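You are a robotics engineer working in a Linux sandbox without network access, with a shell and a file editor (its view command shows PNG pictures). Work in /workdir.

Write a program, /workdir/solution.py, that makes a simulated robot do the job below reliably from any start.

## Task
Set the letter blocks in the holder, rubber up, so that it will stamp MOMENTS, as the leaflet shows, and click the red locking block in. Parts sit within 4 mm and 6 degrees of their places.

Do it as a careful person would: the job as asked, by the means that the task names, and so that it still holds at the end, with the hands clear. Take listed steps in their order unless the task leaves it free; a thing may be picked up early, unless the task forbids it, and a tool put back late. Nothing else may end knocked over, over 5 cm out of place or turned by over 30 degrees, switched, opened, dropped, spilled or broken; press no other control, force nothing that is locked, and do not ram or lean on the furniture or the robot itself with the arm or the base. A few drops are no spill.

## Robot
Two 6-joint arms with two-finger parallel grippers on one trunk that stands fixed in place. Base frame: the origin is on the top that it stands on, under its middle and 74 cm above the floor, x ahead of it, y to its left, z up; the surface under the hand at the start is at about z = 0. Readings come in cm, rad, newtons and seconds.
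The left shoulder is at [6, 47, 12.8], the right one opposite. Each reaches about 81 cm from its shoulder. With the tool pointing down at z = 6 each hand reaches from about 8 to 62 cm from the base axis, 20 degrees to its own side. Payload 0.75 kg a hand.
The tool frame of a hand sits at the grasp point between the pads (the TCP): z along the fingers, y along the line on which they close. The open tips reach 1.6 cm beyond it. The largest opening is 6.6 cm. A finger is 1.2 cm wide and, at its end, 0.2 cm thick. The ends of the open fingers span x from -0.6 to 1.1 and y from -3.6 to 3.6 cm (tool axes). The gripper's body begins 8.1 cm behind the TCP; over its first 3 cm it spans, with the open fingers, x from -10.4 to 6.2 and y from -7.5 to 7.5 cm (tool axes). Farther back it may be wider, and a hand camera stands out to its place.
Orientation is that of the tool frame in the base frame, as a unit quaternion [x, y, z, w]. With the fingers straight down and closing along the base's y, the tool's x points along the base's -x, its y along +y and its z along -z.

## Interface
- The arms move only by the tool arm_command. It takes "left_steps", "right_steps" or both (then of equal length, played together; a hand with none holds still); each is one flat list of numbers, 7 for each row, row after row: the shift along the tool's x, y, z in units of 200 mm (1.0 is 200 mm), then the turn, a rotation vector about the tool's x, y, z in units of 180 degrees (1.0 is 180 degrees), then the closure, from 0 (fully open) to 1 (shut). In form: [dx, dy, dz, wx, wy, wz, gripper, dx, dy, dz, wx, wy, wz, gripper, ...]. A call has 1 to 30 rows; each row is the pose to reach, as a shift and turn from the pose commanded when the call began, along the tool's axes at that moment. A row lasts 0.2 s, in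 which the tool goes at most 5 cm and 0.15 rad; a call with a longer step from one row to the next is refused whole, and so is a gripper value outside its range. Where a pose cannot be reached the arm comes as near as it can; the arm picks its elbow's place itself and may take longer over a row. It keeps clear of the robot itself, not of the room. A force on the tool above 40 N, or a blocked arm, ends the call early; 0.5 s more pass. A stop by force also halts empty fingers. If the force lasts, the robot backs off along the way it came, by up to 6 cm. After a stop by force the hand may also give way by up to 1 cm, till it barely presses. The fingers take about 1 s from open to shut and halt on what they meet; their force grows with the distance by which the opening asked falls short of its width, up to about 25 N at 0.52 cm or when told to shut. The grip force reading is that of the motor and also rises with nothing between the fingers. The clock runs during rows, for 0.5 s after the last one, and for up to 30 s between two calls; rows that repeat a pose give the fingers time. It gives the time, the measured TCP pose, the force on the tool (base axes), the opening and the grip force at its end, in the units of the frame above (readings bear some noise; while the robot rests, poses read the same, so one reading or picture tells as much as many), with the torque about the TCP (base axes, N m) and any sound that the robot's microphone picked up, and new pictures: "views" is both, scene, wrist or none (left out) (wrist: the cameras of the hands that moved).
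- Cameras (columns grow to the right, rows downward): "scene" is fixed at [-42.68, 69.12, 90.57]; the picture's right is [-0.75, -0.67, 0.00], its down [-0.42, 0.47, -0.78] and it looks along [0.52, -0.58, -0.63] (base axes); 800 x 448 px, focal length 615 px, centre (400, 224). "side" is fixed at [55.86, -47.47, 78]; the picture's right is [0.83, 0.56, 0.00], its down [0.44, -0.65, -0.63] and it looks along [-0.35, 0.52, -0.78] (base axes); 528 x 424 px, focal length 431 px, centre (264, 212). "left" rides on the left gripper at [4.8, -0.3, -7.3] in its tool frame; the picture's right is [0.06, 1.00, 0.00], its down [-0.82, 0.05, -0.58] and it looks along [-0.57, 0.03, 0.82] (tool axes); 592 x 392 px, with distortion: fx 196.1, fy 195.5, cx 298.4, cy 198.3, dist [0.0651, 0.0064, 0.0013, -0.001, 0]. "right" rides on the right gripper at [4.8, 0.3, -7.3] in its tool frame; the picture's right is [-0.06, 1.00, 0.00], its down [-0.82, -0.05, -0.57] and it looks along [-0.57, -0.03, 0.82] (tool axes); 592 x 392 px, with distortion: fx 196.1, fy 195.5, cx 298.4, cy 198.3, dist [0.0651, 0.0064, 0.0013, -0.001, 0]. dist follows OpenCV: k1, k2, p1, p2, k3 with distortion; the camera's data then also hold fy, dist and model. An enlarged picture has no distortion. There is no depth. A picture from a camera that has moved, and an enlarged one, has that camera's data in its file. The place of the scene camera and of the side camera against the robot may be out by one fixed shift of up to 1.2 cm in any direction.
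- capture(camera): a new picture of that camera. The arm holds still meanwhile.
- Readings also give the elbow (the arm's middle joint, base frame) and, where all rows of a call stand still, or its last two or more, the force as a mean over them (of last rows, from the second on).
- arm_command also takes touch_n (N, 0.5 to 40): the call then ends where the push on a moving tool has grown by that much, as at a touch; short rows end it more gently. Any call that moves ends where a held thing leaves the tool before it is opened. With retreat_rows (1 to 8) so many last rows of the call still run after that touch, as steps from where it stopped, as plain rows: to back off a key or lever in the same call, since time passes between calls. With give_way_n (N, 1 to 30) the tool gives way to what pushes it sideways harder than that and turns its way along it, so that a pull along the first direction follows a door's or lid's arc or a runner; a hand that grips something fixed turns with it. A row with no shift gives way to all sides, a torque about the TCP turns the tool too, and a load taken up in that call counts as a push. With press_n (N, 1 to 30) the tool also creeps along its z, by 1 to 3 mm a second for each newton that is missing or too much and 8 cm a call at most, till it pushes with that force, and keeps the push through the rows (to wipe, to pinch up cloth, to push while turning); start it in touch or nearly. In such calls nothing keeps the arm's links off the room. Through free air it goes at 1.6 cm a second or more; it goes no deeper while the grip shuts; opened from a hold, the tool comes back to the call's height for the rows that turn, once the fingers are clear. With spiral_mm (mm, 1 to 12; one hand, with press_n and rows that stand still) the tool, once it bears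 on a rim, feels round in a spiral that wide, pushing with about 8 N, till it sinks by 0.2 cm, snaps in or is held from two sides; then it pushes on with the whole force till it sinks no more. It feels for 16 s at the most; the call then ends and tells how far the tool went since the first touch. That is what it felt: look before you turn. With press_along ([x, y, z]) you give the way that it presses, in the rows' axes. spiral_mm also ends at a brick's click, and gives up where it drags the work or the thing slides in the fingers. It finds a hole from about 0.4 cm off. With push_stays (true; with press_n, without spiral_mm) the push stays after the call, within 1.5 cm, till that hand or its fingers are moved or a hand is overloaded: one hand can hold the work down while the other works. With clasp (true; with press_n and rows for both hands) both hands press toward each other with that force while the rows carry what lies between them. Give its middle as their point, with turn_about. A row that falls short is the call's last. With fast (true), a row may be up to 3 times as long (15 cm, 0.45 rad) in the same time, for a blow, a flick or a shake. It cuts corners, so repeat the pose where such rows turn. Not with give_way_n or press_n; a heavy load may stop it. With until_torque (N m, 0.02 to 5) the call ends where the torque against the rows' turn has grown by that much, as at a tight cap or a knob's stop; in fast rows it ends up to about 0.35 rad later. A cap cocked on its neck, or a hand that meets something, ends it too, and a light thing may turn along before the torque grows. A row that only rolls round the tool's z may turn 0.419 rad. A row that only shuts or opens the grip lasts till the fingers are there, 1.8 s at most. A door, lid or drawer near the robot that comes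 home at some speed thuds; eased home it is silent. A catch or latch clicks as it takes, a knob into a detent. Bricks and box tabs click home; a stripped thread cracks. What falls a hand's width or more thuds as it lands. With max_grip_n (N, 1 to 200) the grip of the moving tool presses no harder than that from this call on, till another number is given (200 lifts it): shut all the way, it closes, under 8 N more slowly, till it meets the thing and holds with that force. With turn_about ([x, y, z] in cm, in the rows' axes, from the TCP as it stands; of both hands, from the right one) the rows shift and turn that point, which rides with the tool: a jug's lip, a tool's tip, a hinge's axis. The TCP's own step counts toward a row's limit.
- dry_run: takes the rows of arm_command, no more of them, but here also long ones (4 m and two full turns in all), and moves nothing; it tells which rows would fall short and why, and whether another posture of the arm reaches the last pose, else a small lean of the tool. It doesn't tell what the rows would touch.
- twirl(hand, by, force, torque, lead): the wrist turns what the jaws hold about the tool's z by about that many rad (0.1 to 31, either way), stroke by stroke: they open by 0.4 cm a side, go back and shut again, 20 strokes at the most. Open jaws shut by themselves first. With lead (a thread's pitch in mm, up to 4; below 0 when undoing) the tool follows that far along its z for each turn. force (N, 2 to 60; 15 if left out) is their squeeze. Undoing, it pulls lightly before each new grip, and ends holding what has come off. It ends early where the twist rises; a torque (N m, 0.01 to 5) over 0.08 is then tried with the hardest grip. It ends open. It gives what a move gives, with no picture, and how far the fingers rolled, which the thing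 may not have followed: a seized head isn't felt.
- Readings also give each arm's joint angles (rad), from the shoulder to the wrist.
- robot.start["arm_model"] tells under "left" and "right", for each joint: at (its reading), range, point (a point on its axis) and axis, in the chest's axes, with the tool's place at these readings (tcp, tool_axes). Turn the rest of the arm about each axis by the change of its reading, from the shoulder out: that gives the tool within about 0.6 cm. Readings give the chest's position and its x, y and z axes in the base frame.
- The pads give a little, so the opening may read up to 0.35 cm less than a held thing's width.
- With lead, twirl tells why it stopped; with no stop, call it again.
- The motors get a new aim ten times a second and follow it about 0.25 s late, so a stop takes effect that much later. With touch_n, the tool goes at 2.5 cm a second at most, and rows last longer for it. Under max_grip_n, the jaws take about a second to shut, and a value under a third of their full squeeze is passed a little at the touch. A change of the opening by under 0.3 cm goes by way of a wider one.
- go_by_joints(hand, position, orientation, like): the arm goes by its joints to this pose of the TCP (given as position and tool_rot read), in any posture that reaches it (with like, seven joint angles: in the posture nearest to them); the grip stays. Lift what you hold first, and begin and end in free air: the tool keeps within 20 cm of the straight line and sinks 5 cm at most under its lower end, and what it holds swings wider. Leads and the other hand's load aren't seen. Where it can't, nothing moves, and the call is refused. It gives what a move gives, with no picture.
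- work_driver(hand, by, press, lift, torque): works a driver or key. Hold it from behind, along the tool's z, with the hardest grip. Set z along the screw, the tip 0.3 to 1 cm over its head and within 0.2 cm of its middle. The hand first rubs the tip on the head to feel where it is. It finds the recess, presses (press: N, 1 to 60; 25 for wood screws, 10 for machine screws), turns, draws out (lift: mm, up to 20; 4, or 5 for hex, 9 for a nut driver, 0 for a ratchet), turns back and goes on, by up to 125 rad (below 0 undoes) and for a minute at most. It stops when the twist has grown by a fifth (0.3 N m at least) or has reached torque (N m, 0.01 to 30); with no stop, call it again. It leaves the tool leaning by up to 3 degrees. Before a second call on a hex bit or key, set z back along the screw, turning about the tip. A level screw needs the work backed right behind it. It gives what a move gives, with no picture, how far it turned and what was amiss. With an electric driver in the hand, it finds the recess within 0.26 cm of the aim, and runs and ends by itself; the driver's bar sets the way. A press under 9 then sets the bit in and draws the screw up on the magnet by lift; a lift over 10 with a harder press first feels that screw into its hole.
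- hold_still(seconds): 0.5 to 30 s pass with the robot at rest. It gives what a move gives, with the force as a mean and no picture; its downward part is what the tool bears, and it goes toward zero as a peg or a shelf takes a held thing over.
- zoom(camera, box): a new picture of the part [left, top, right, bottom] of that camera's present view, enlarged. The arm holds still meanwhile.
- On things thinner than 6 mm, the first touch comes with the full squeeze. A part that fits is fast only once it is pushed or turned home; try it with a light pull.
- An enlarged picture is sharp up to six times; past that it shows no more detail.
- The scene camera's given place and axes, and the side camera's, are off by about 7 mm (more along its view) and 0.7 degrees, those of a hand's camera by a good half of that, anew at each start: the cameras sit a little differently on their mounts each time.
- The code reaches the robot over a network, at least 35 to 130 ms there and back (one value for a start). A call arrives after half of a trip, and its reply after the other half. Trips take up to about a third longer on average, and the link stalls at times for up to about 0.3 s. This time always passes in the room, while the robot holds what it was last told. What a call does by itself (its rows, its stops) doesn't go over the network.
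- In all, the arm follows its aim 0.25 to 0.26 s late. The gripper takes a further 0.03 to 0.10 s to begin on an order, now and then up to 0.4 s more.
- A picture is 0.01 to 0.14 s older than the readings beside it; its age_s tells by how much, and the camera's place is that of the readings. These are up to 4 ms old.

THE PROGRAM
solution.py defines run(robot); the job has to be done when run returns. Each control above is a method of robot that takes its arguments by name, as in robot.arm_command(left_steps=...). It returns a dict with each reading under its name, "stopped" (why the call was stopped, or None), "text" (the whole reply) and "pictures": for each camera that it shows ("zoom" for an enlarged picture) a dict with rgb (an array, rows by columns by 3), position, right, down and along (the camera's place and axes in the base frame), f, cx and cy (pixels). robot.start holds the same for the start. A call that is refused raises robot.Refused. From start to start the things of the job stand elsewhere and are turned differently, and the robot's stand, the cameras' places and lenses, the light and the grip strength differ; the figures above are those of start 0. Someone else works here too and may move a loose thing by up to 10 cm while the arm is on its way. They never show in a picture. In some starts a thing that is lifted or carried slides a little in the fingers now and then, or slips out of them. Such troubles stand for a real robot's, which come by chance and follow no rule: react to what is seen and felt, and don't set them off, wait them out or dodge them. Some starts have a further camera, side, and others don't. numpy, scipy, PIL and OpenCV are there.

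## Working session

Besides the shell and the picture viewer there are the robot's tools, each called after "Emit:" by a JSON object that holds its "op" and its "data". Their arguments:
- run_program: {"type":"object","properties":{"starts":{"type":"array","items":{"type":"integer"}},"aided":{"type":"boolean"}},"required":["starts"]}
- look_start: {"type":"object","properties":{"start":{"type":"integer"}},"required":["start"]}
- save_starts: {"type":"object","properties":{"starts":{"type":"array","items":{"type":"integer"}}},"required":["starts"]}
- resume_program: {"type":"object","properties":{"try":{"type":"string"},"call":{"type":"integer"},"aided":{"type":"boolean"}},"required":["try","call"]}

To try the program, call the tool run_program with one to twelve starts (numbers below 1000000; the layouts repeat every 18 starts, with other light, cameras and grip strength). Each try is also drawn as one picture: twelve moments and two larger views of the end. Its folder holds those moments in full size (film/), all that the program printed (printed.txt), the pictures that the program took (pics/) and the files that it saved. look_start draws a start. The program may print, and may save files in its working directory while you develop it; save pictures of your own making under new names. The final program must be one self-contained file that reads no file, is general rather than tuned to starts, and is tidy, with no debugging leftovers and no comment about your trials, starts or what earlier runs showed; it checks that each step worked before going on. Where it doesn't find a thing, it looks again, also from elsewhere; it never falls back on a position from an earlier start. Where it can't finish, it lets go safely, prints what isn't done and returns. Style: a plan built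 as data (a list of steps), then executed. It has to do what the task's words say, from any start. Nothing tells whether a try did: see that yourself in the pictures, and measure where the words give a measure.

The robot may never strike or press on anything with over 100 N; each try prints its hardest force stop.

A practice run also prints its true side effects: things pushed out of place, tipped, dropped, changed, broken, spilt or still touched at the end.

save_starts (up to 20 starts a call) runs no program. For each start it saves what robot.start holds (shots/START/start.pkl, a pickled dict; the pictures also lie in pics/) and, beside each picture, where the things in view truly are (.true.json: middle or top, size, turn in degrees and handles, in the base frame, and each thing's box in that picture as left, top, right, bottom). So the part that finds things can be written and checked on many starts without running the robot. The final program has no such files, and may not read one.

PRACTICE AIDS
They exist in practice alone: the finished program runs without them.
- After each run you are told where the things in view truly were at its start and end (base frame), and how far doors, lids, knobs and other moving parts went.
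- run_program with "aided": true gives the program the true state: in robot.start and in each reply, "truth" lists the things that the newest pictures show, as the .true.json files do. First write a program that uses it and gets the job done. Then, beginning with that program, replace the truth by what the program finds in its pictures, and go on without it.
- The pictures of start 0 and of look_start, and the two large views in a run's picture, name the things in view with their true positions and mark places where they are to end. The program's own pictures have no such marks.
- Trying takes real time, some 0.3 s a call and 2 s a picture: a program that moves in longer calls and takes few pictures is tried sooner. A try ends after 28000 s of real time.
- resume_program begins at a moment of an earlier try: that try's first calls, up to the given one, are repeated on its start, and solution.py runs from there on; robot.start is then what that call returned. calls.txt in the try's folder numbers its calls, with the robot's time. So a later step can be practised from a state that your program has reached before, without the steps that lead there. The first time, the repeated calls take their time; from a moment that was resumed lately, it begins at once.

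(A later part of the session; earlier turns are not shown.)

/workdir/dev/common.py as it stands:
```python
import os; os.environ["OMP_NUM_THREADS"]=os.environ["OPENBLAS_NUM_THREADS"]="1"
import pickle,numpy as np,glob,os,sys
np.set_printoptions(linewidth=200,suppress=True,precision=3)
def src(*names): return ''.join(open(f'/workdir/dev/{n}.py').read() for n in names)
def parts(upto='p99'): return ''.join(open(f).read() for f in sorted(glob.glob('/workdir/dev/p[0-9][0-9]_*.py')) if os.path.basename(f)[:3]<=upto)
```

View /workdir/v/a.png

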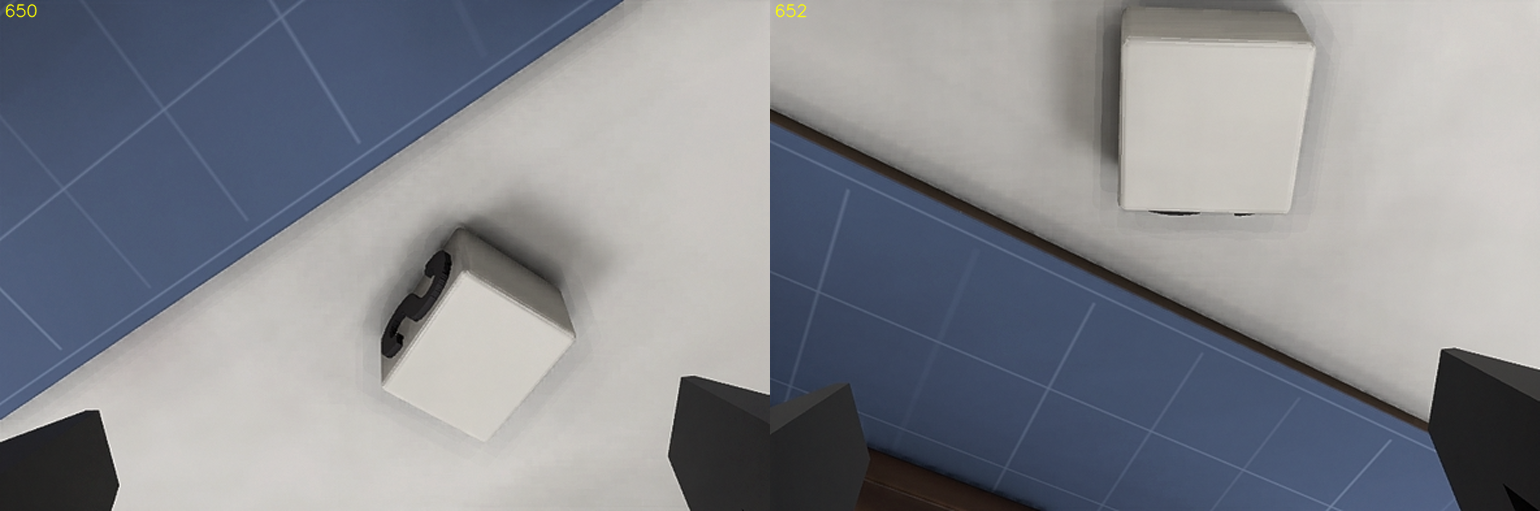

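```bash
cd /workdir/dev; ls; cat mk.py; wc -l p*.py
```

```text
common.py
det.pkl
drop.py
e1.py
e10.py
e11.py
e12.py
e2.py
e3.py
e4.py
e5.py
e6.py
e7.py
e8.py
e9.py
env.sh
geom.pkl
glyph.pkl
mk.py
nt.py
p00_head.py
p10_geom.py
p20_kin.py
p25_colour.py
p30_picture.py
p35_hand.py
p40_holder.py
p45_block.py
p47_sight.py
p48_ident.py
p50_arm.py
p55_calibration.py
p60_scene.py
p65_plan.py
p70_job.py
rec.py
replay.py
sheet.py
show.py
sub.py
sv.py
t_a.py
t_b.py
t_blk.py
t_col.py
t_cov.py
t_dry.py
t_dry2.py
t_err.py
t_f0.py
t_f1.py
t_geom.py
t_glyph.py
t_glyph2.py
t_glyph3.py
t_h.py
t_h2.py
t_id.py
t_kin.py
t_lag.py
t_leaf.py
t_list.py
t_over.py
t_plan.py
t_plan2.py
t_prep.py
t_self.py
t_self2.py
t_spot.py
t_stiff.py
t_sv.py
t_tint.py
tr.py
xl.py
xlib.py
from common import *
import sys,re
if sys.argv[1]=='final':
    s=''.join(l for l in parts('p99').splitlines(True) if not l.rstrip().endswith('# dev'))
    s=re.sub(r'\n+(# -{60,} )',r'\n\n\n\1',s)
else:
    s=parts(sys.argv[1])+src(*sys.argv[2:])
open('/workdir/solution.py','w').write(s)
compile(s,'solution.py','exec')
   12 p00_head.py
   85 p10_geom.py
   73 p20_kin.py
   58 p25_colour.py
  163 p30_picture.py
   37 p35_hand.py
   53 p40_holder.py
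   73 p45_block.py
  137 p47_sight.py
   61 p48_ident.py
  210 p50_arm.py
   86 p55_calibration.py
  103 p60_scene.py
  228 p65_plan.py
  399 p70_job.py
 1778 total
```

```bash
cd /workdir/dev; python mk.py final; sed -n 1,620p /workdir/solution.py
```

```text
"""Set the letter blocks of the title stamp in their holder and click the red locking block in.

Lengths are in cm and angles in rad. A pose is a 4 x 4 matrix in the base frame unless named otherwise.
"""
import itertools
import math
from dataclasses import dataclass, field, replace

import cv2
import numpy as np
from scipy.spatial.transform import Rotation


# ---------------------------------------------------------------- poses

X, Y, Z = np.eye(3)
DEG = math.pi / 180


def turn(vector):
    """Rotation matrix of a rotation vector."""
    return cv2.Rodrigues(np.asarray(vector, float))[0]


def turn_vector(rotation):
    return Rotation.from_matrix(rotation).as_rotvec()


def make_pose(rotation=np.eye(3), position=(0, 0, 0)):
    pose = np.eye(4)
    pose[:3, :3], pose[:3, 3] = rotation, position
    return pose


def invert(pose):
    return make_pose(pose[:3, :3].T, -pose[:3, :3].T @ pose[:3, 3])


def apply(pose, points):
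    return np.asarray(points, float) @ pose[:3, :3].T + pose[:3, 3]


def shifted(pose, offset):
    return make_pose(pose[:3, :3], pose[:3, 3] + offset)


def nudged(pose, step):
    """The pose shifted by step[:3] and turned about its own origin by step[3:], both in base axes."""
    return make_pose(turn(step[3:]) @ pose[:3, :3], pose[:3, 3] + step[:3])


def difference(pose, origin):
    """The step by which nudged() takes origin to pose."""
    return np.r_[pose[:3, 3] - origin[:3, 3], turn_vector(pose[:3, :3] @ origin[:3, :3].T)]


def unit(vectors):
    return vectors / np.maximum(np.linalg.norm(vectors, axis=-1, keepdims=True), 1e-12)


def length(vector):
    return float(np.linalg.norm(vector))


def wrap(angle):
    return (angle + math.pi) % (2 * math.pi) - math.pi


def upright(heading):
    """Rotation of a tool that points down, with its camera's side toward the heading."""
    return turn(heading * Z) @ turn(math.pi * X)


def lattice(xs, ys, zs):
    return np.stack(np.meshgrid(xs, ys, zs, indexing="ij"), axis=-1).astype(float)


def cylinder_distance(points, middle, radius, top):
    """Signed distance of points from a cylinder that stands on the table."""
    beyond = np.stack([np.linalg.norm(points[..., :2] - middle[:2], axis=-1) - radius, points[..., 2] - top], axis=-1)
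    return np.linalg.norm(np.maximum(beyond, 0), axis=-1) + np.minimum(beyond.max(axis=-1), 0)


def box_distance(points, pose, half):
    """Signed distance of points from a box."""
    beyond = np.abs((points - pose[:3, 3]) @ pose[:3, :3]) - half
    return np.linalg.norm(np.maximum(beyond, 0), axis=-1) + np.minimum(beyond.max(axis=-1), 0)


def box_hides(eye, points, pose, half):
    """Which of the points the box hides from the eye."""
    start = (eye - pose[:3, 3]) @ pose[:3, :3]
    ray = (points - eye) @ pose[:3, :3] + 1e-9
    first, second = (-half - start) / ray, (half - start) / ray
    enter, leave = np.minimum(first, second).max(axis=-1), np.maximum(first, second).min(axis=-1)
    return (enter < leave) & (enter < 1) & (leave > 0)


# ---------------------------------------------------------------- arm geometry

ELBOW_ROOM = 7.5  # how far an elbow may swing out past its shoulder, as the table stands by a wall


class Linkage:
    """Kinematics of one arm: yaw, shoulder, elbow and a roll-pitch-roll wrist."""

    def __init__(self, model, chest):
        used = [0, 1, 3, 4, 5, 6]
        points = np.array(model["point"])
        self.limits = np.array(model["range"])[used]
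        self.sign = np.sign(model["axis"][0][2])
        self.shoulder = points[1] + chest
        upper = points[3] - points[1]
        self.upper = length(upper)
        self.crank = math.acos(upper[2] / self.upper) * np.sign(upper[:2] @ self.heading(model["at"][0])[:2]) - model["at"][1]
        self.fore = length(points[5] - points[3])
        self.hand = length(np.array(model["tcp"]) - points[5])

    def heading(self, yaw):
        return np.array([math.cos(yaw), self.sign * math.sin(yaw), 0])

    def chain(self, joints):
        """Elbow, wrist and tool pose at these joint angles."""
        yaw, lift, bend, roll, pitch, spin = joints
        ahead = self.heading(yaw)
        elbow = self.shoulder + self.upper * (math.sin(lift + self.crank) * ahead + math.cos(lift + self.crank) * Z)
        forearm = turn(self.sign * yaw * Z) @ turn((lift + bend) * Y)
        wrist = elbow + self.fore * forearm[:, 2]
        tool = forearm @ turn(self.sign * roll * Z) @ turn(pitch * Y) @ turn(self.sign * spin * Z)
        return elbow, wrist, make_pose(tool, wrist + self.hand * tool[:, 2])

    def forward(self, joints):
        return self.chain(joints)[2]

    def jacobian(self, joints):
        pose = self.forward(joints)
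        return np.column_stack([difference(self.forward(joints + 1e-4 * step), pose) for step in np.eye(6)]) / 1e-4

    def refine(self, joints, pose):
        """The joint angles near these that give the pose."""
        slope = self.jacobian(joints)
        for _ in range(3):
            joints = joints + np.linalg.lstsq(slope, difference(pose, self.forward(joints)), rcond=1e-5)[0]
        return joints

    def torques(self, joints, force):
        return self.jacobian(joints)[:3].T @ force

    def solve(self, pose, spare=0.0):
        """Elbow-up joint angles for a tool pose, or None; spare (0 to 1) asks for room around the pose."""
        reach = pose[:3, 3] - self.hand * pose[:3, 2] - self.shoulder
        span = length(reach)
        if not 15 < span < self.upper + self.fore - 0.4 - 1.2 * spare:
            return None
        yaw = self.sign * math.atan2(reach[1], reach[0])
        rise = math.acos((self.upper ** 2 + span ** 2 - self.fore ** 2) / (2 * self.upper * span))
        inner = math.acos((self.upper ** 2 + self.fore ** 2 - span ** 2) / (2 * self.upper * self.fore))
        lift = math.acos(reach[2] / span) - rise - self.crank
        bend = math.pi - inner + self.crank
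        if -self.upper * math.sin(lift + self.crank) * math.sin(yaw) > ELBOW_ROOM - 1.5 * spare:
            return None
        wrist = (turn(self.sign * yaw * Z) @ turn((lift + bend) * Y)).T @ pose[:3, :3]
        pitch = math.acos(np.clip(wrist[2, 2], -1, 1))
        roll = self.sign * math.atan2(wrist[1, 2], wrist[0, 2])
        spin = self.sign * math.atan2(wrist[2, 1], -wrist[2, 0])
        joints = np.array([yaw, lift, bend, roll, pitch, spin])
        margin = 0.02 + 0.13 * spare
        inside = np.all(joints > self.limits[:, 0] + margin) and np.all(joints < self.limits[:, 1] - margin)
        return joints if inside and pitch > 0.25 + 0.15 * spare and abs(roll) < 1.9 else None


# ---------------------------------------------------------------- colours

# Tint of each lit surface under white light: log(red / green), log(blue / green). S and R are neutral.
TINTS = {"M": (0.39, 0.18), "O": (0.13, -0.61), "E": (-0.32, -0.31), "N": (-0.27, 0.29), "T": (0.36, -0.43),
         "A": (0.17, 0.36), "red": (0.85, -0.03), "holder": (0.32, -0.20), "board": (-0.18, 0.27)}


def tint(rgb):
    logs = np.log(rgb + 8)
    return logs[..., ::2] - logs[..., 1:2]


def likeness(name, rgb):
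    """How much each colour looks like the named surface, from 0 to 1, whatever the shade."""
    shade = tint(rgb)
    if name not in TINTS:
        return np.exp(-np.sum(shade ** 2, axis=-1) / 0.16 ** 2) * np.clip((rgb.max(axis=-1) - 40) / 25, 0, 1)
    wanted = np.array(TINTS[name], np.float32)
    depth = shade @ wanted / (wanted @ wanted)
    aside = np.linalg.norm(shade - depth[..., None] * wanted, axis=-1)
    leeway = 0.05 + length(wanted) * np.clip(depth, 0, 2) * np.interp(rgb.max(axis=-1), (55, 95), (0.5, 0.2))
    return np.exp(-(aside / leeway) ** 2) * np.clip((depth - 0.25) / 0.25, 0, 1)


def ground_likeness(rgb, seen, window, names=("board", "table")):
    """How much each pixel looks like the named grounds round it."""
    tones = np.dstack([tint(rgb), np.log(rgb.sum(axis=-1) + 24)])
    result = np.zeros(rgb.shape[:2], np.float32)
    for name in names:
        weight = np.float32(likeness(name, rgb) * seen) ** 2
        alike = weight
        for _ in range(3):
            share = cv2.blur(alike, (window, window))
            usual = cv2.blur(tones * alike[..., None], (window, window)) / (share[..., None] + 1e-6)
            apart = tones - usual
            light = apart[..., 2] / np.where(apart[..., 2] > 0, 0.2, 0.45)
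            match = np.exp(-np.sum(apart[..., :2] ** 2, axis=-1) / 0.1 ** 2 - light ** 2)
            alike = weight * np.float32(match + 0.02)
        result = np.maximum(result, match * np.clip(share / (cv2.blur(np.float32(seen), (window, window)) + 1e-6) / 0.12 - 1, 0, 1))
    return result


def edge_likeness(name, inner, outer):
    """How well the colours on the two sides of an edge suit what the model has on its inner side."""
    if name == "any":
        return np.ones(inner.shape[:-1])
    if name == "dark":
        return np.clip((outer.max(axis=-1) - inner.max(axis=-1)) / 8, 0, 1)
    return 0.15 + 0.85 * likeness(name, inner) * (1 - 0.4 * likeness(name, outer))


def white_balance(pictures):
    """Gains that turn the table, the commonest bright surface, into a neutral light grey."""
    colours = np.vstack([rgb[:rgb.shape[0] // 2:4, ::4].reshape(-1, 3) for rgb in pictures]).astype(np.float32)
    bright = colours[colours.min(axis=1) >= np.percentile(colours.min(axis=1), 80)]
    return 170 / np.median(bright, axis=0)


# ---------------------------------------------------------------- pictures and edge fitting

class Picture:
    """A picture with its lens and the pose of its camera."""

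    def __init__(self, data, balance=(1, 1, 1)):
        self.rgb = data["rgb"].astype(np.float32) * np.float32(balance)
        self.height, self.width = self.rgb.shape[:2]
        axes = np.column_stack([data["right"], data["down"], data["along"]])
        self.pose = self.given = make_pose(Rotation.from_matrix(axes).as_matrix(), data["position"])
        self.focal = np.array([data["f"], data.get("fy", data["f"])])
        self.centre = np.array([data["cx"], data["cy"]]) - 0.5
        self.lens = np.array(data["dist"], float) if data.get("dist") is not None else np.zeros(5)
        self.fingers, self.boxes = None, []

    @property
    def eye(self):
        return self.pose[:3, 3]

    def project(self, points):
        local = (points - self.eye) @ self.pose[:3, :3]
        plane = np.clip(local[..., :2] / np.maximum(local[..., 2:], 1e-3), -4, 4)
        if self.lens.any():
            k1, k2, p1, p2, _ = self.lens
            x, y = plane[..., 0], plane[..., 1]
            r2 = x * x + y * y
            gain = 1 + k1 * r2 + k2 * r2 * r2
            plane = np.stack([x * gain + 2 * p1 * x * y + p2 * (r2 + 2 * x * x),
                              y * gain + p1 * (r2 + 2 * y * y) + 2 * p2 * x * y], axis=-1)
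        return plane * self.focal + self.centre

    def sees(self, points, border=3):
        """Which points lie in the frame and behind neither the fingers nor one of the boxes."""
        pixels = self.project(points)
        seen = ((points - self.eye) @ self.pose[:3, 2] > 1) & (pixels > border).all(axis=-1)
        seen &= (pixels[..., 0] < self.width - 1 - border) & (pixels[..., 1] < self.height - 1 - border)
        for box in self.boxes:
            seen &= ~box_hides(self.eye, points, *box)
        return seen & ~self.fingers(points) if self.fingers else seen

    def sample(self, pixels, image=None):
        flat = np.float32(pixels).reshape(-1, 2)
        padded = np.resize(flat, (-(-max(len(flat), 1) // 512), 512, 2))
        values = cv2.remap(self.rgb if image is None else image, padded, None, cv2.INTER_LINEAR,
                           borderMode=cv2.BORDER_REPLICATE)
        return values.reshape(-1, 3)[:len(flat)].reshape(pixels.shape[:-1] + (3,))

    def scale(self, point):
        """Pixels to the cm at a point."""
        return self.focal[0] / max((point - self.eye) @ self.pose[:3, 2], 1.0)


@dataclass
class Edges:
    """Points on the edges of a model, with each edge's direction, its outer side and what lies on its inner side."""
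    points: np.ndarray
    along: np.ndarray
    outward: np.ndarray
    inside: np.ndarray

    @staticmethod
    def line(start, end, outward, inside, spacing):
        start, end = np.asarray(start, float), np.asarray(end, float)
        count = max(2, round(length(end - start) / spacing))
        points = start + np.outer((np.arange(count) + 0.5) / count, end - start)
        return Edges(points, np.tile(unit(end - start), (count, 1)), np.tile(np.asarray(outward, float), (count, 1)),
                     np.full(count, inside, dtype=object))

    @staticmethod
    def join(parts):
        return Edges(*(np.concatenate([getattr(part, name) for part in parts])
                       for name in ("points", "along", "outward", "inside")))

    def where(self, keep):
        return Edges(self.points[keep], self.along[keep], self.outward[keep], self.inside[keep])


@dataclass
class Fit:
    pose: np.ndarray
    support: float = 0.0
    count: int = 0
    information: np.ndarray = field(default_factory=lambda: np.zeros((6, 6)))
    merit: float = 0.0
    kind: object = None

    @property
    def score(self):
        return self.merit + self.support


def edge_candidates(picture, pixels, normals, inside, reach):
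    """The best few edges across each point: their offsets in pixels, and how well each suits the model."""
    step = max(0.7, reach / 28)
    offsets = np.arange(-math.ceil(reach / step) - 4, math.ceil(reach / step) + 5) * step
    line = pixels[:, None] + offsets[:, None] * normals[:, None]
    beside = normals[:, None, ::-1] * (-1.3, 1.3)
    colours = (picture.sample(line - beside) + picture.sample(line) + picture.sample(line + beside)) / 3
    smooth = (colours[:, :-2] + 2 * colours[:, 1:-1] + colours[:, 2:]) / 4
    change = (smooth[:, 2:] - smooth[:, :-2]) / (smooth.mean(axis=(1, 2))[:, None, None] + 30)
    strength = np.linalg.norm(change, axis=2) + np.linalg.norm(change - change.mean(axis=2, keepdims=True), axis=2)
    left, middle, right = strength[:, :-2], strength[:, 1:-1], strength[:, 2:]
    weight = np.where((middle >= left) & (middle > right), middle ** 2 / (middle ** 2 + 0.09 ** 2), 0)
    for name in set(inside):
        rows = inside == name
        weight[rows] *= edge_likeness(name, smooth[rows, :-4], smooth[rows, 4:])
    place = offsets[3:-3] + step * 0.5 * (left - right) / np.minimum(left - 2 * middle + right, -1e-6)
    best = np.argsort(-weight, axis=1)[:, :4]
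    return np.take_along_axis(place, best, 1), np.take_along_axis(weight, best, 1)


def edge_slopes(picture, model, pose):
    """A model's visible edge points: pixels, outward normals, what is inside, and how the pose moves them."""
    edges = model(apply(invert(pose), picture.eye), picture.scale(pose[:3, 3]))
    edges = edges.where(picture.sees(apply(pose, edges.points)))
    hops = np.linalg.norm(np.diff(picture.project(apply(pose, edges.points)), axis=0), axis=1)
    edges = edges.where(np.flatnonzero(np.diff(np.r_[-3, 0, np.cumsum(hops)] // 2.5)[:len(edges.points)]))
< truncated lines 347-360 >
... prior = np.linalg.cholesky(covariance), np.linalg.inv(covariance)
    guess, information = pose, None
    for stage in ("search", "scan", "polish"):
        pixels, normals, inside, jacobian = edge_slopes(picture, model, pose)
        if len(pixels) < 12:
            return Fit(guess)
        doubt = math.sqrt(np.mean(np.sum((jacobian @ root) ** 2, axis=1)))
        offsets, weights = edge_candidates(picture, pixels, normals, inside, 5 if stage == "polish" else min(2.5 * doubt + 4, 90))
        drawn, share = difference(pose, guess), min(1.0, 30 / len(pixels))
        if stage == "search":
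            width = max(0.3 * doubt, 1.5)
            trials = np.random.default_rng(0).normal(size=(1500 if doubt > 3 else 50, 6)) @ root.T
        else:
            width = 1.5
            weakest = root @ np.linalg.eigh(root.T @ information @ root)[1]
            ways = np.vstack([weakest[:, :2].T, pose[:3, :3].T @ np.eye(3, 6) * np.sqrt(np.diag(covariance)[:3].max())])
            trials = np.linspace(-3, 3, 121 if stage == "scan" else 0)[:, None, None] * ways
        trials = np.vstack([np.zeros(6), trials.reshape(-1, 6)])
        some = slice(None, None, len(pixels) // 150 + 1 if stage == "search" else 1)
        gaps = (np.float32(offsets[some]) - np.float32(trials @ jacobian[some].T)[:, :, None]) / np.float32(width)
        merit = (np.float32(weights[some]) / (1 + gaps ** 2)).max(axis=2).mean(axis=1)
        step = trials[np.argmax(merit - 0.002 * np.einsum("ni,ij,nj->n", trials + drawn, prior, trials + drawn))]
        for width in np.geomspace(width, 0.7, 14):
            gaps = offsets - (jacobian @ step)[:, None]
            pull = weights * np.exp(-0.5 * (gaps / (1.5 * width)) ** 2)
            pull *= share / width ** 2 / (pull.sum(axis=1, keepdims=True) + 0.15)
            information = (jacobian.T * pull.sum(axis=1)) @ jacobian
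            step = step + np.linalg.solve(information + prior, jacobian.T @ (pull * gaps).sum(axis=1) - prior @ (drawn + step))
        pose = nudged(pose, step)
    gaps = offsets - (jacobian @ step)[:, None]
    return Fit(pose, float((weights * np.exp(-0.5 * (gaps / 1.2) ** 2)).max(axis=1).mean()), len(pixels), information)


# ---------------------------------------------------------------- the hand's shape

OPEN_GAP, TIP = 6.6, 1.6

# One finger in the tool's frame, with y counted from its pad: the outline that the hand's camera sees.
FINGER_OUTLINE = np.array([[-0.5, 0, TIP], [0.5, 0, TIP], [0.5, 0.15, TIP], [1.65, 2.1, -3.5], [2.9, 2.2, -4.9],
                           [2.9, 9, -4.9], [-3.6, 9, -7], [-3.6, 0.5, -7], [-2.75, 0.55, -5]])


def both_fingers(points, gap):
    return [(points + gap / 2 * Y) * (1, side, 1) for side in (-1, 1)]


def finger_edges(gap):
    lines = []
    for outline, inward in zip(both_fingers(FINGER_OUTLINE, gap), (Y, -Y)):
        far, near, outer, knuckle, root = outline[[0, 1, 2, 3, -1]]
        lines += [Edges.line(far + 0.1 * X, near - 0.1 * X, inward, "dark", 0.05),
                  Edges.line(outer, outer + 0.3 * (knuckle - outer), X, "dark", 0.1),
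                  Edges.line(far, far + 0.2 * (root - far), inward, "dark", 0.15)]
    return lambda eye, scale: Edges.join(lines)


def finger_screen(picture, tool, gap):
    """A test for what the fingers hide in a picture from the hand's own camera."""
    mask = np.zeros((picture.height, picture.width), np.uint8)
    for outline in both_fingers(FINGER_OUTLINE, gap):
        shape = [np.int32(picture.project(apply(tool, outline)))]
        cv2.fillPoly(mask, shape, 1)
        cv2.polylines(mask, shape, True, 1, round(picture.focal[0] / 25))

    def hides(points):
        pixels = np.clip(picture.project(points), 0, (picture.width - 1, picture.height - 1)).astype(int)
        beside = np.abs((points - tool[:3, 3]) @ tool[:3, 1]) > gap / 2 + 0.25
        return beside & (mask[pixels[..., 1], pixels[..., 0]] > 0)
    return hides


# ---------------------------------------------------------------- the holder and its board

# The holder's frame lies on the table under its middle: x runs to the end of the first letter, y to the leaflet.
HOLDER = np.array([11.4, 2.75])
CHANNEL = np.array([10.2, 1.55])
RIM, FLOOR, SOLE, BOARD_TOP = 2.9, 1.8, 1.2, 0.6
RED_MARK = (-10.1, -8.25)
BOARD_MIDDLE, BOARD = np.array([0.0, 4.5]), np.array([32.0, 13.5])


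def on_holder(holder, pose):
    return bool(np.all(np.abs((invert(holder) @ pose)[:2, 3]) < HOLDER + 0.3))


def rectangle_sides(middle, half, trim):
    """For each side of a level rectangle: its two ends, less trim, and its outward normal."""
    for axis, sign in itertools.product((0, 1), (-1, 1)):
        normal, along = sign * np.eye(3)[axis], np.eye(3)[1 - axis] * (half[1 - axis] - trim[1 - axis])
        centre = np.r_[middle, 0] + normal * half[axis]
        yield centre - along, centre + along, normal


def holder_edges(eye, scale):
    lines = [Edges.line((x, -2.6, RIM), (x, -1.7, RIM), side * X, "red", 0.08) for x, side in zip(RED_MARK, (-1, 1))]
    for start, end, normal in rectangle_sides((0, 0), HOLDER, (0.3, 0.3)):
        spacing = 0.15 if normal[0] else 0.3
        facing = (eye - start) @ normal
        if facing > 0.8:
            lines.append(Edges.line(start + RIM * Z, end + RIM * Z, Z, "dark", spacing))
        elif facing < 0:
            lines.append(Edges.line(start + RIM * Z, end + RIM * Z, normal, "holder", spacing))
        if facing > 0.3 and normal[0]:
            lines.append(Edges.line(start + SOLE * Z, end + SOLE * Z, normal, "holder", spacing))
    for start, end, normal in rectangle_sides((0, 0), CHANNEL, (0.2, 0.2)):
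        spacing = 0.15 if normal[0] else 0.3
        if (start - eye) @ normal > 0.6:
            lines.append(Edges.line(start + RIM * Z, end + RIM * Z, normal, "dark", spacing))
            if normal[0]:
                lines.append(Edges.line(start + FLOOR * Z, end + FLOOR * Z, -normal, "dark", spacing))
        else:
            lines.append(Edges.line(start + RIM * Z, end + RIM * Z, -normal, "any", spacing))
    return Edges.join(lines)


def board_edges(eye, scale):
    return Edges.join([Edges.line(start + BOARD_TOP * Z, end + BOARD_TOP * Z, normal, "board", 0.6)
                       for start, end, normal in rectangle_sides(BOARD_MIDDLE, BOARD, (0.5, 0.5))])


def bench_edges(eye, scale):
    return Edges.join([holder_edges(eye, scale), board_edges(eye, scale)])


# ---------------------------------------------------------------- the blocks

# A block's frame lies in the middle of its body: x along the row, y to the letter's head, z to the marked face.
WIDTHS = {"M": 3.1, "O": 2.7, "E": 2.2, "N": 2.5, "T": 2.4, "S": 2.0, "A": 2.8, "R": 2.4, "red": 2.0}
RUBBER, ROUNDING = 0.25, 0.1

# Outlines of the rubber letters as x, y, x, y, ... in 0.1 mm, with the rubber on their left.
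OUTLINES = {
    "M": [[-125, -115, -80, -115, -78, 45, -19, -115, 19, -115, 78, 45, 80, -115, 125, -115, 125, 115, 52, 115, 0, -42,
           -52, 115, -125, 115]],
    "O": [[-25, 114, -62, 98, -88, 67, -104, 22, -104, -22, -88, -67, -62, -98, -25, -114, 25, -114, 62, -98, 88, -67,
           104, -22, 104, 22, 88, 67, 62, 98, 25, 114],
          [-14, 76, 14, 76, 40, 61, 55, 35, 60, 0, 55, -35, 40, -61, 14, -76, -14, -76, -40, -61, -55, -35, -60, 0,
           -55, 35, -40, 61]],
    "E": [[-74, 115, -74, 78, 38, 78, 38, 20, -66, 20, -66, -16, 38, -16, 38, -78, -80, -78, -80, -115, 80, -115, 80, 115]],
    "N": [[-95, 115, -95, -115, -41, -115, 54, 52, 54, -115, 95, -115, 95, 115, 41, 115, -54, -52, -54, 115]],
    "T": [[-88, 115, -88, 78, -22, 78, -22, -115, 22, -115, 22, 78, 88, 78, 88, 115]],
    "S": [[-18, 115, -42, 105, -59, 82, -64, 57, -34, 54, -25, 71, -10, 79, 12, 79, 28, 68, 31, 45, 14, 30, -46, 8,
           -62, -8, -70, -34, -68, -69, -50, -98, -20, -114, 23, -114, 56, -92, 69, -52, 38, -48, 26, -71, 12, -78,
           -18, -78, -32, -66, -36, -48, -28, -33, 48, 3, 62, 28, 65, 60, 55, 89, 38, 107, 17, 115]],
    "A": [[-28, 115, -109, -115, -62, -115, -43, -59, 43, -59, 62, -115, 109, -115, 28, 115], [0, 68, 31, -21, -31, -21]],
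    "R": [[-18, 115, -52, 106, -75, 80, -83, 46, -75, 14, -60, -6, -41, -19, -91, -115, -46, -115, -2, -28, 47, -28,
           47, -115, 91, -115, 91, 115], [-15, 78, 47, 78, 47, 10, 0, 10, -30, 26, -39, 50, -32, 68]],
    "red": [],
}
CORNERS = np.array(list(itertools.product((-1, 1), repeat=3)), float)
FACES = np.vstack([np.eye(3), -np.eye(3)])
HALF_TURN, OVERTURN = make_pose(turn(math.pi * Z)), make_pose(turn(math.pi * X))
NEAR_TWINS = {"S": [HALF_TURN], "O": [make_pose(turn(90 * DEG * Z))]}  # turns after which a letter looks almost the same


class Kind:
    """The shape of one sort of block."""

    def __init__(self, name):
        self.name = name
        self.half = np.array([WIDTHS[name] / 2, 1.5, 1.25 if name == "red" else 1.3])
        self.twins = [np.eye(4), HALF_TURN] if name in ("O", "N", "red") else [np.eye(4)]
        self.outlines = [np.c_[np.reshape(outline, (-1, 2)) / 100, np.full(len(outline) // 2, self.half[2])]
                         for outline in OUTLINES[name]]
        strokes = [Edges.line(start, end, np.cross(unit(end - start), Z), "dark", 0.09)
                   for outline in self.outlines for start, end in zip(outline, np.roll(outline, -1, axis=0))]
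        self.letter = Edges.join(strokes) if strokes else None

    def box(self, pose):
        return pose @ make_pose(position=RUBBER / 2 * Z), self.half + RUBBER / 2 * Z

    def lowest(self, pose):
        return pose[2, 3] - np.abs(pose[2, :3]) @ self.half

    def edges(self, eye, scale):
        lines, core = [], self.half - ROUNDING
        for axis, first, second in itertools.product(range(3), (-1, 1), (-1, 1)):
            along, one, other = np.eye(3)[axis], first * np.eye(3)[axis - 1], second * np.eye(3)[axis - 2]
            middle = (one + other) * core
            facing = sorted((unit(eye - middle) @ one, unit(eye - middle) @ other))
            if facing[0] > 0.2:
                normal, inside = unit(one + other), "any"
            elif facing[0] < 0 < facing[1]:
                normal, inside = unit(np.cross(along, eye - middle)), self.name
                normal = normal * np.sign(normal @ (one + other))
            else:
                continue
            middle, reach = middle + ROUNDING * normal, along * (core[axis] - 0.1)
            lines.append(Edges.line(middle - reach, middle + reach, normal, inside, 0.09))
        if self.letter and unit(eye - self.half * Z)[2] > 0.25:
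            rise = RUBBER * (np.sum((eye - self.letter.points) * self.letter.outward, axis=1) < 0)
            lines.append(replace(self.letter, points=self.letter.points + np.outer(rise, Z)))
        return Edges.join(lines)


KINDS = {name: Kind(name) for name in WIDTHS}


# ---------------------------------------------------------------- finding blocks in a picture

# The ways a block can lie: marked face up, on one of four sides, or marked face down.
LIES = [np.eye(3), *(turn(sign * axis * 90 * DEG) for axis in (X, Y) for sign in (1, -1)), turn(math.pi * X)]
PLAINNESS = 0.3  # how much less a match counts without a letter
LOOKALIKE = 0.45  # how much of a match the holder's own wood and red mark can account for


class Patch:
    """The part of a picture round a place, as seen straight on, for trying out poses of a block."""

    def __init__(self, picture, place, slack, fineness=6):
        self.eye, self.place, self.fineness = picture.eye, place, fineness
        self.middle, self.slack, rim = round(2.8 * fineness), round(slack * fineness), round(1.5 * fineness)
        ahead = unit(place - self.eye)
        right = unit(np.cross(picture.pose[:3, 1], ahead))
        self.axes = np.column_stack([right, np.cross(ahead, right), ahead])
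        steps = np.arange(-self.middle - self.slack - rim, self.middle + self.slack + rim + 1) / self.fineness
        points = place + steps[None, :, None] * self.axes[:, 0] + steps[:, None, None] * self.axes[:, 1]
        blurred = cv2.GaussianBlur(picture.rgb, (0, 0), max(0.3 * picture.scale(place) / self.fineness, 0.1))
        rgb, seen = picture.sample(picture.project(points), blurred), picture.sees(points)
        ground = ground_likeness(rgb, seen, 8 * self.fineness)
        self.rgb, self.seen, self.ground = (image[rim:-rim, rim:-rim] for image in (rgb, seen, ground))
        self.darkness, self.bodies = np.float32(4 - np.log(self.rgb.max(axis=2) + 20)), {}

    def body(self, kind):
        """For each pixel, from -1 to 1, whether it shows the body of such a block."""
        if kind not in self.bodies:
            self.bodies[kind] = np.float32(np.where(self.seen, likeness(kind.name, self.rgb) * (2 - self.ground) - 1, -0.1))
        return self.bodies[kind]

    def suggests(self, kind):
        return (self.body(kind)[self.slack + 6:-self.slack - 6, self.slack + 6:-self.slack - 6] > -0.05).mean() > 0.1

    def stencil(self, shapes, hull):
        image, outlines = np.zeros((3 * (2 * self.middle + 1),) * 2, np.uint8), []
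        for shape in shapes:
            local = (shape - self.eye) @ self.axes
            pixels = local[:, :2] / local[:, 2:] * length(self.place - self.eye) * self.fineness
            outlines.append(np.int32(np.round((3 * (pixels + self.middle) + 1) * 8)))
        cv2.fillPoly(image, [cv2.convexHull(outlines[0])] if hull else outlines, 255, cv2.LINE_8, 3)
        return cv2.resize(image, None, fx=1 / 3, fy=1 / 3, interpolation=cv2.INTER_AREA).astype(np.float32) / 255

    def match(self, kind, rotation):
        """The best place for a block turned so: how much it explains (about 1 for a clear view), and its pose."""
        def total(image, stencil):
            return cv2.matchTemplate(image, stencil, cv2.TM_CCORR)

        pose = make_pose(rotation, self.place)
        corners = apply(pose, CORNERS * (kind.half - 0.06))
        body = self.stencil([corners], True)
        if kind.outlines and unit(self.eye - self.place) @ rotation[:, 2] > 0.25:
            face = self.stencil([corners[1::2]], True)
            letter = self.stencil([apply(pose, outline + 0.6 * RUBBER * Z) for outline in kind.outlines], False)
            pattern = face * (letter - np.sum(face * letter) / face.sum())
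            spread = total(self.darkness ** 2 + 0.01, face) - total(self.darkness, face) ** 2 / face.sum()
            alike = total(self.darkness, pattern) / np.sqrt(np.maximum(spread, 1e-3) * np.sum(pattern * letter) + 1e-6)
            merit = total(self.body(kind), body * (1 - letter)) + 2 * face.sum() * (alike - 0.4)
        else:
            merit = total(self.body(kind), body)
        _, best, _, corner = cv2.minMaxLoc(merit)
        ray = self.place - self.eye + self.axes[:, :2] @ (np.array(corner) - self.slack) / self.fineness
        return best / (3 * self.fineness) ** 2, make_pose(rotation, self.eye + ray * (self.place - self.eye)[2] / ray[2])
```

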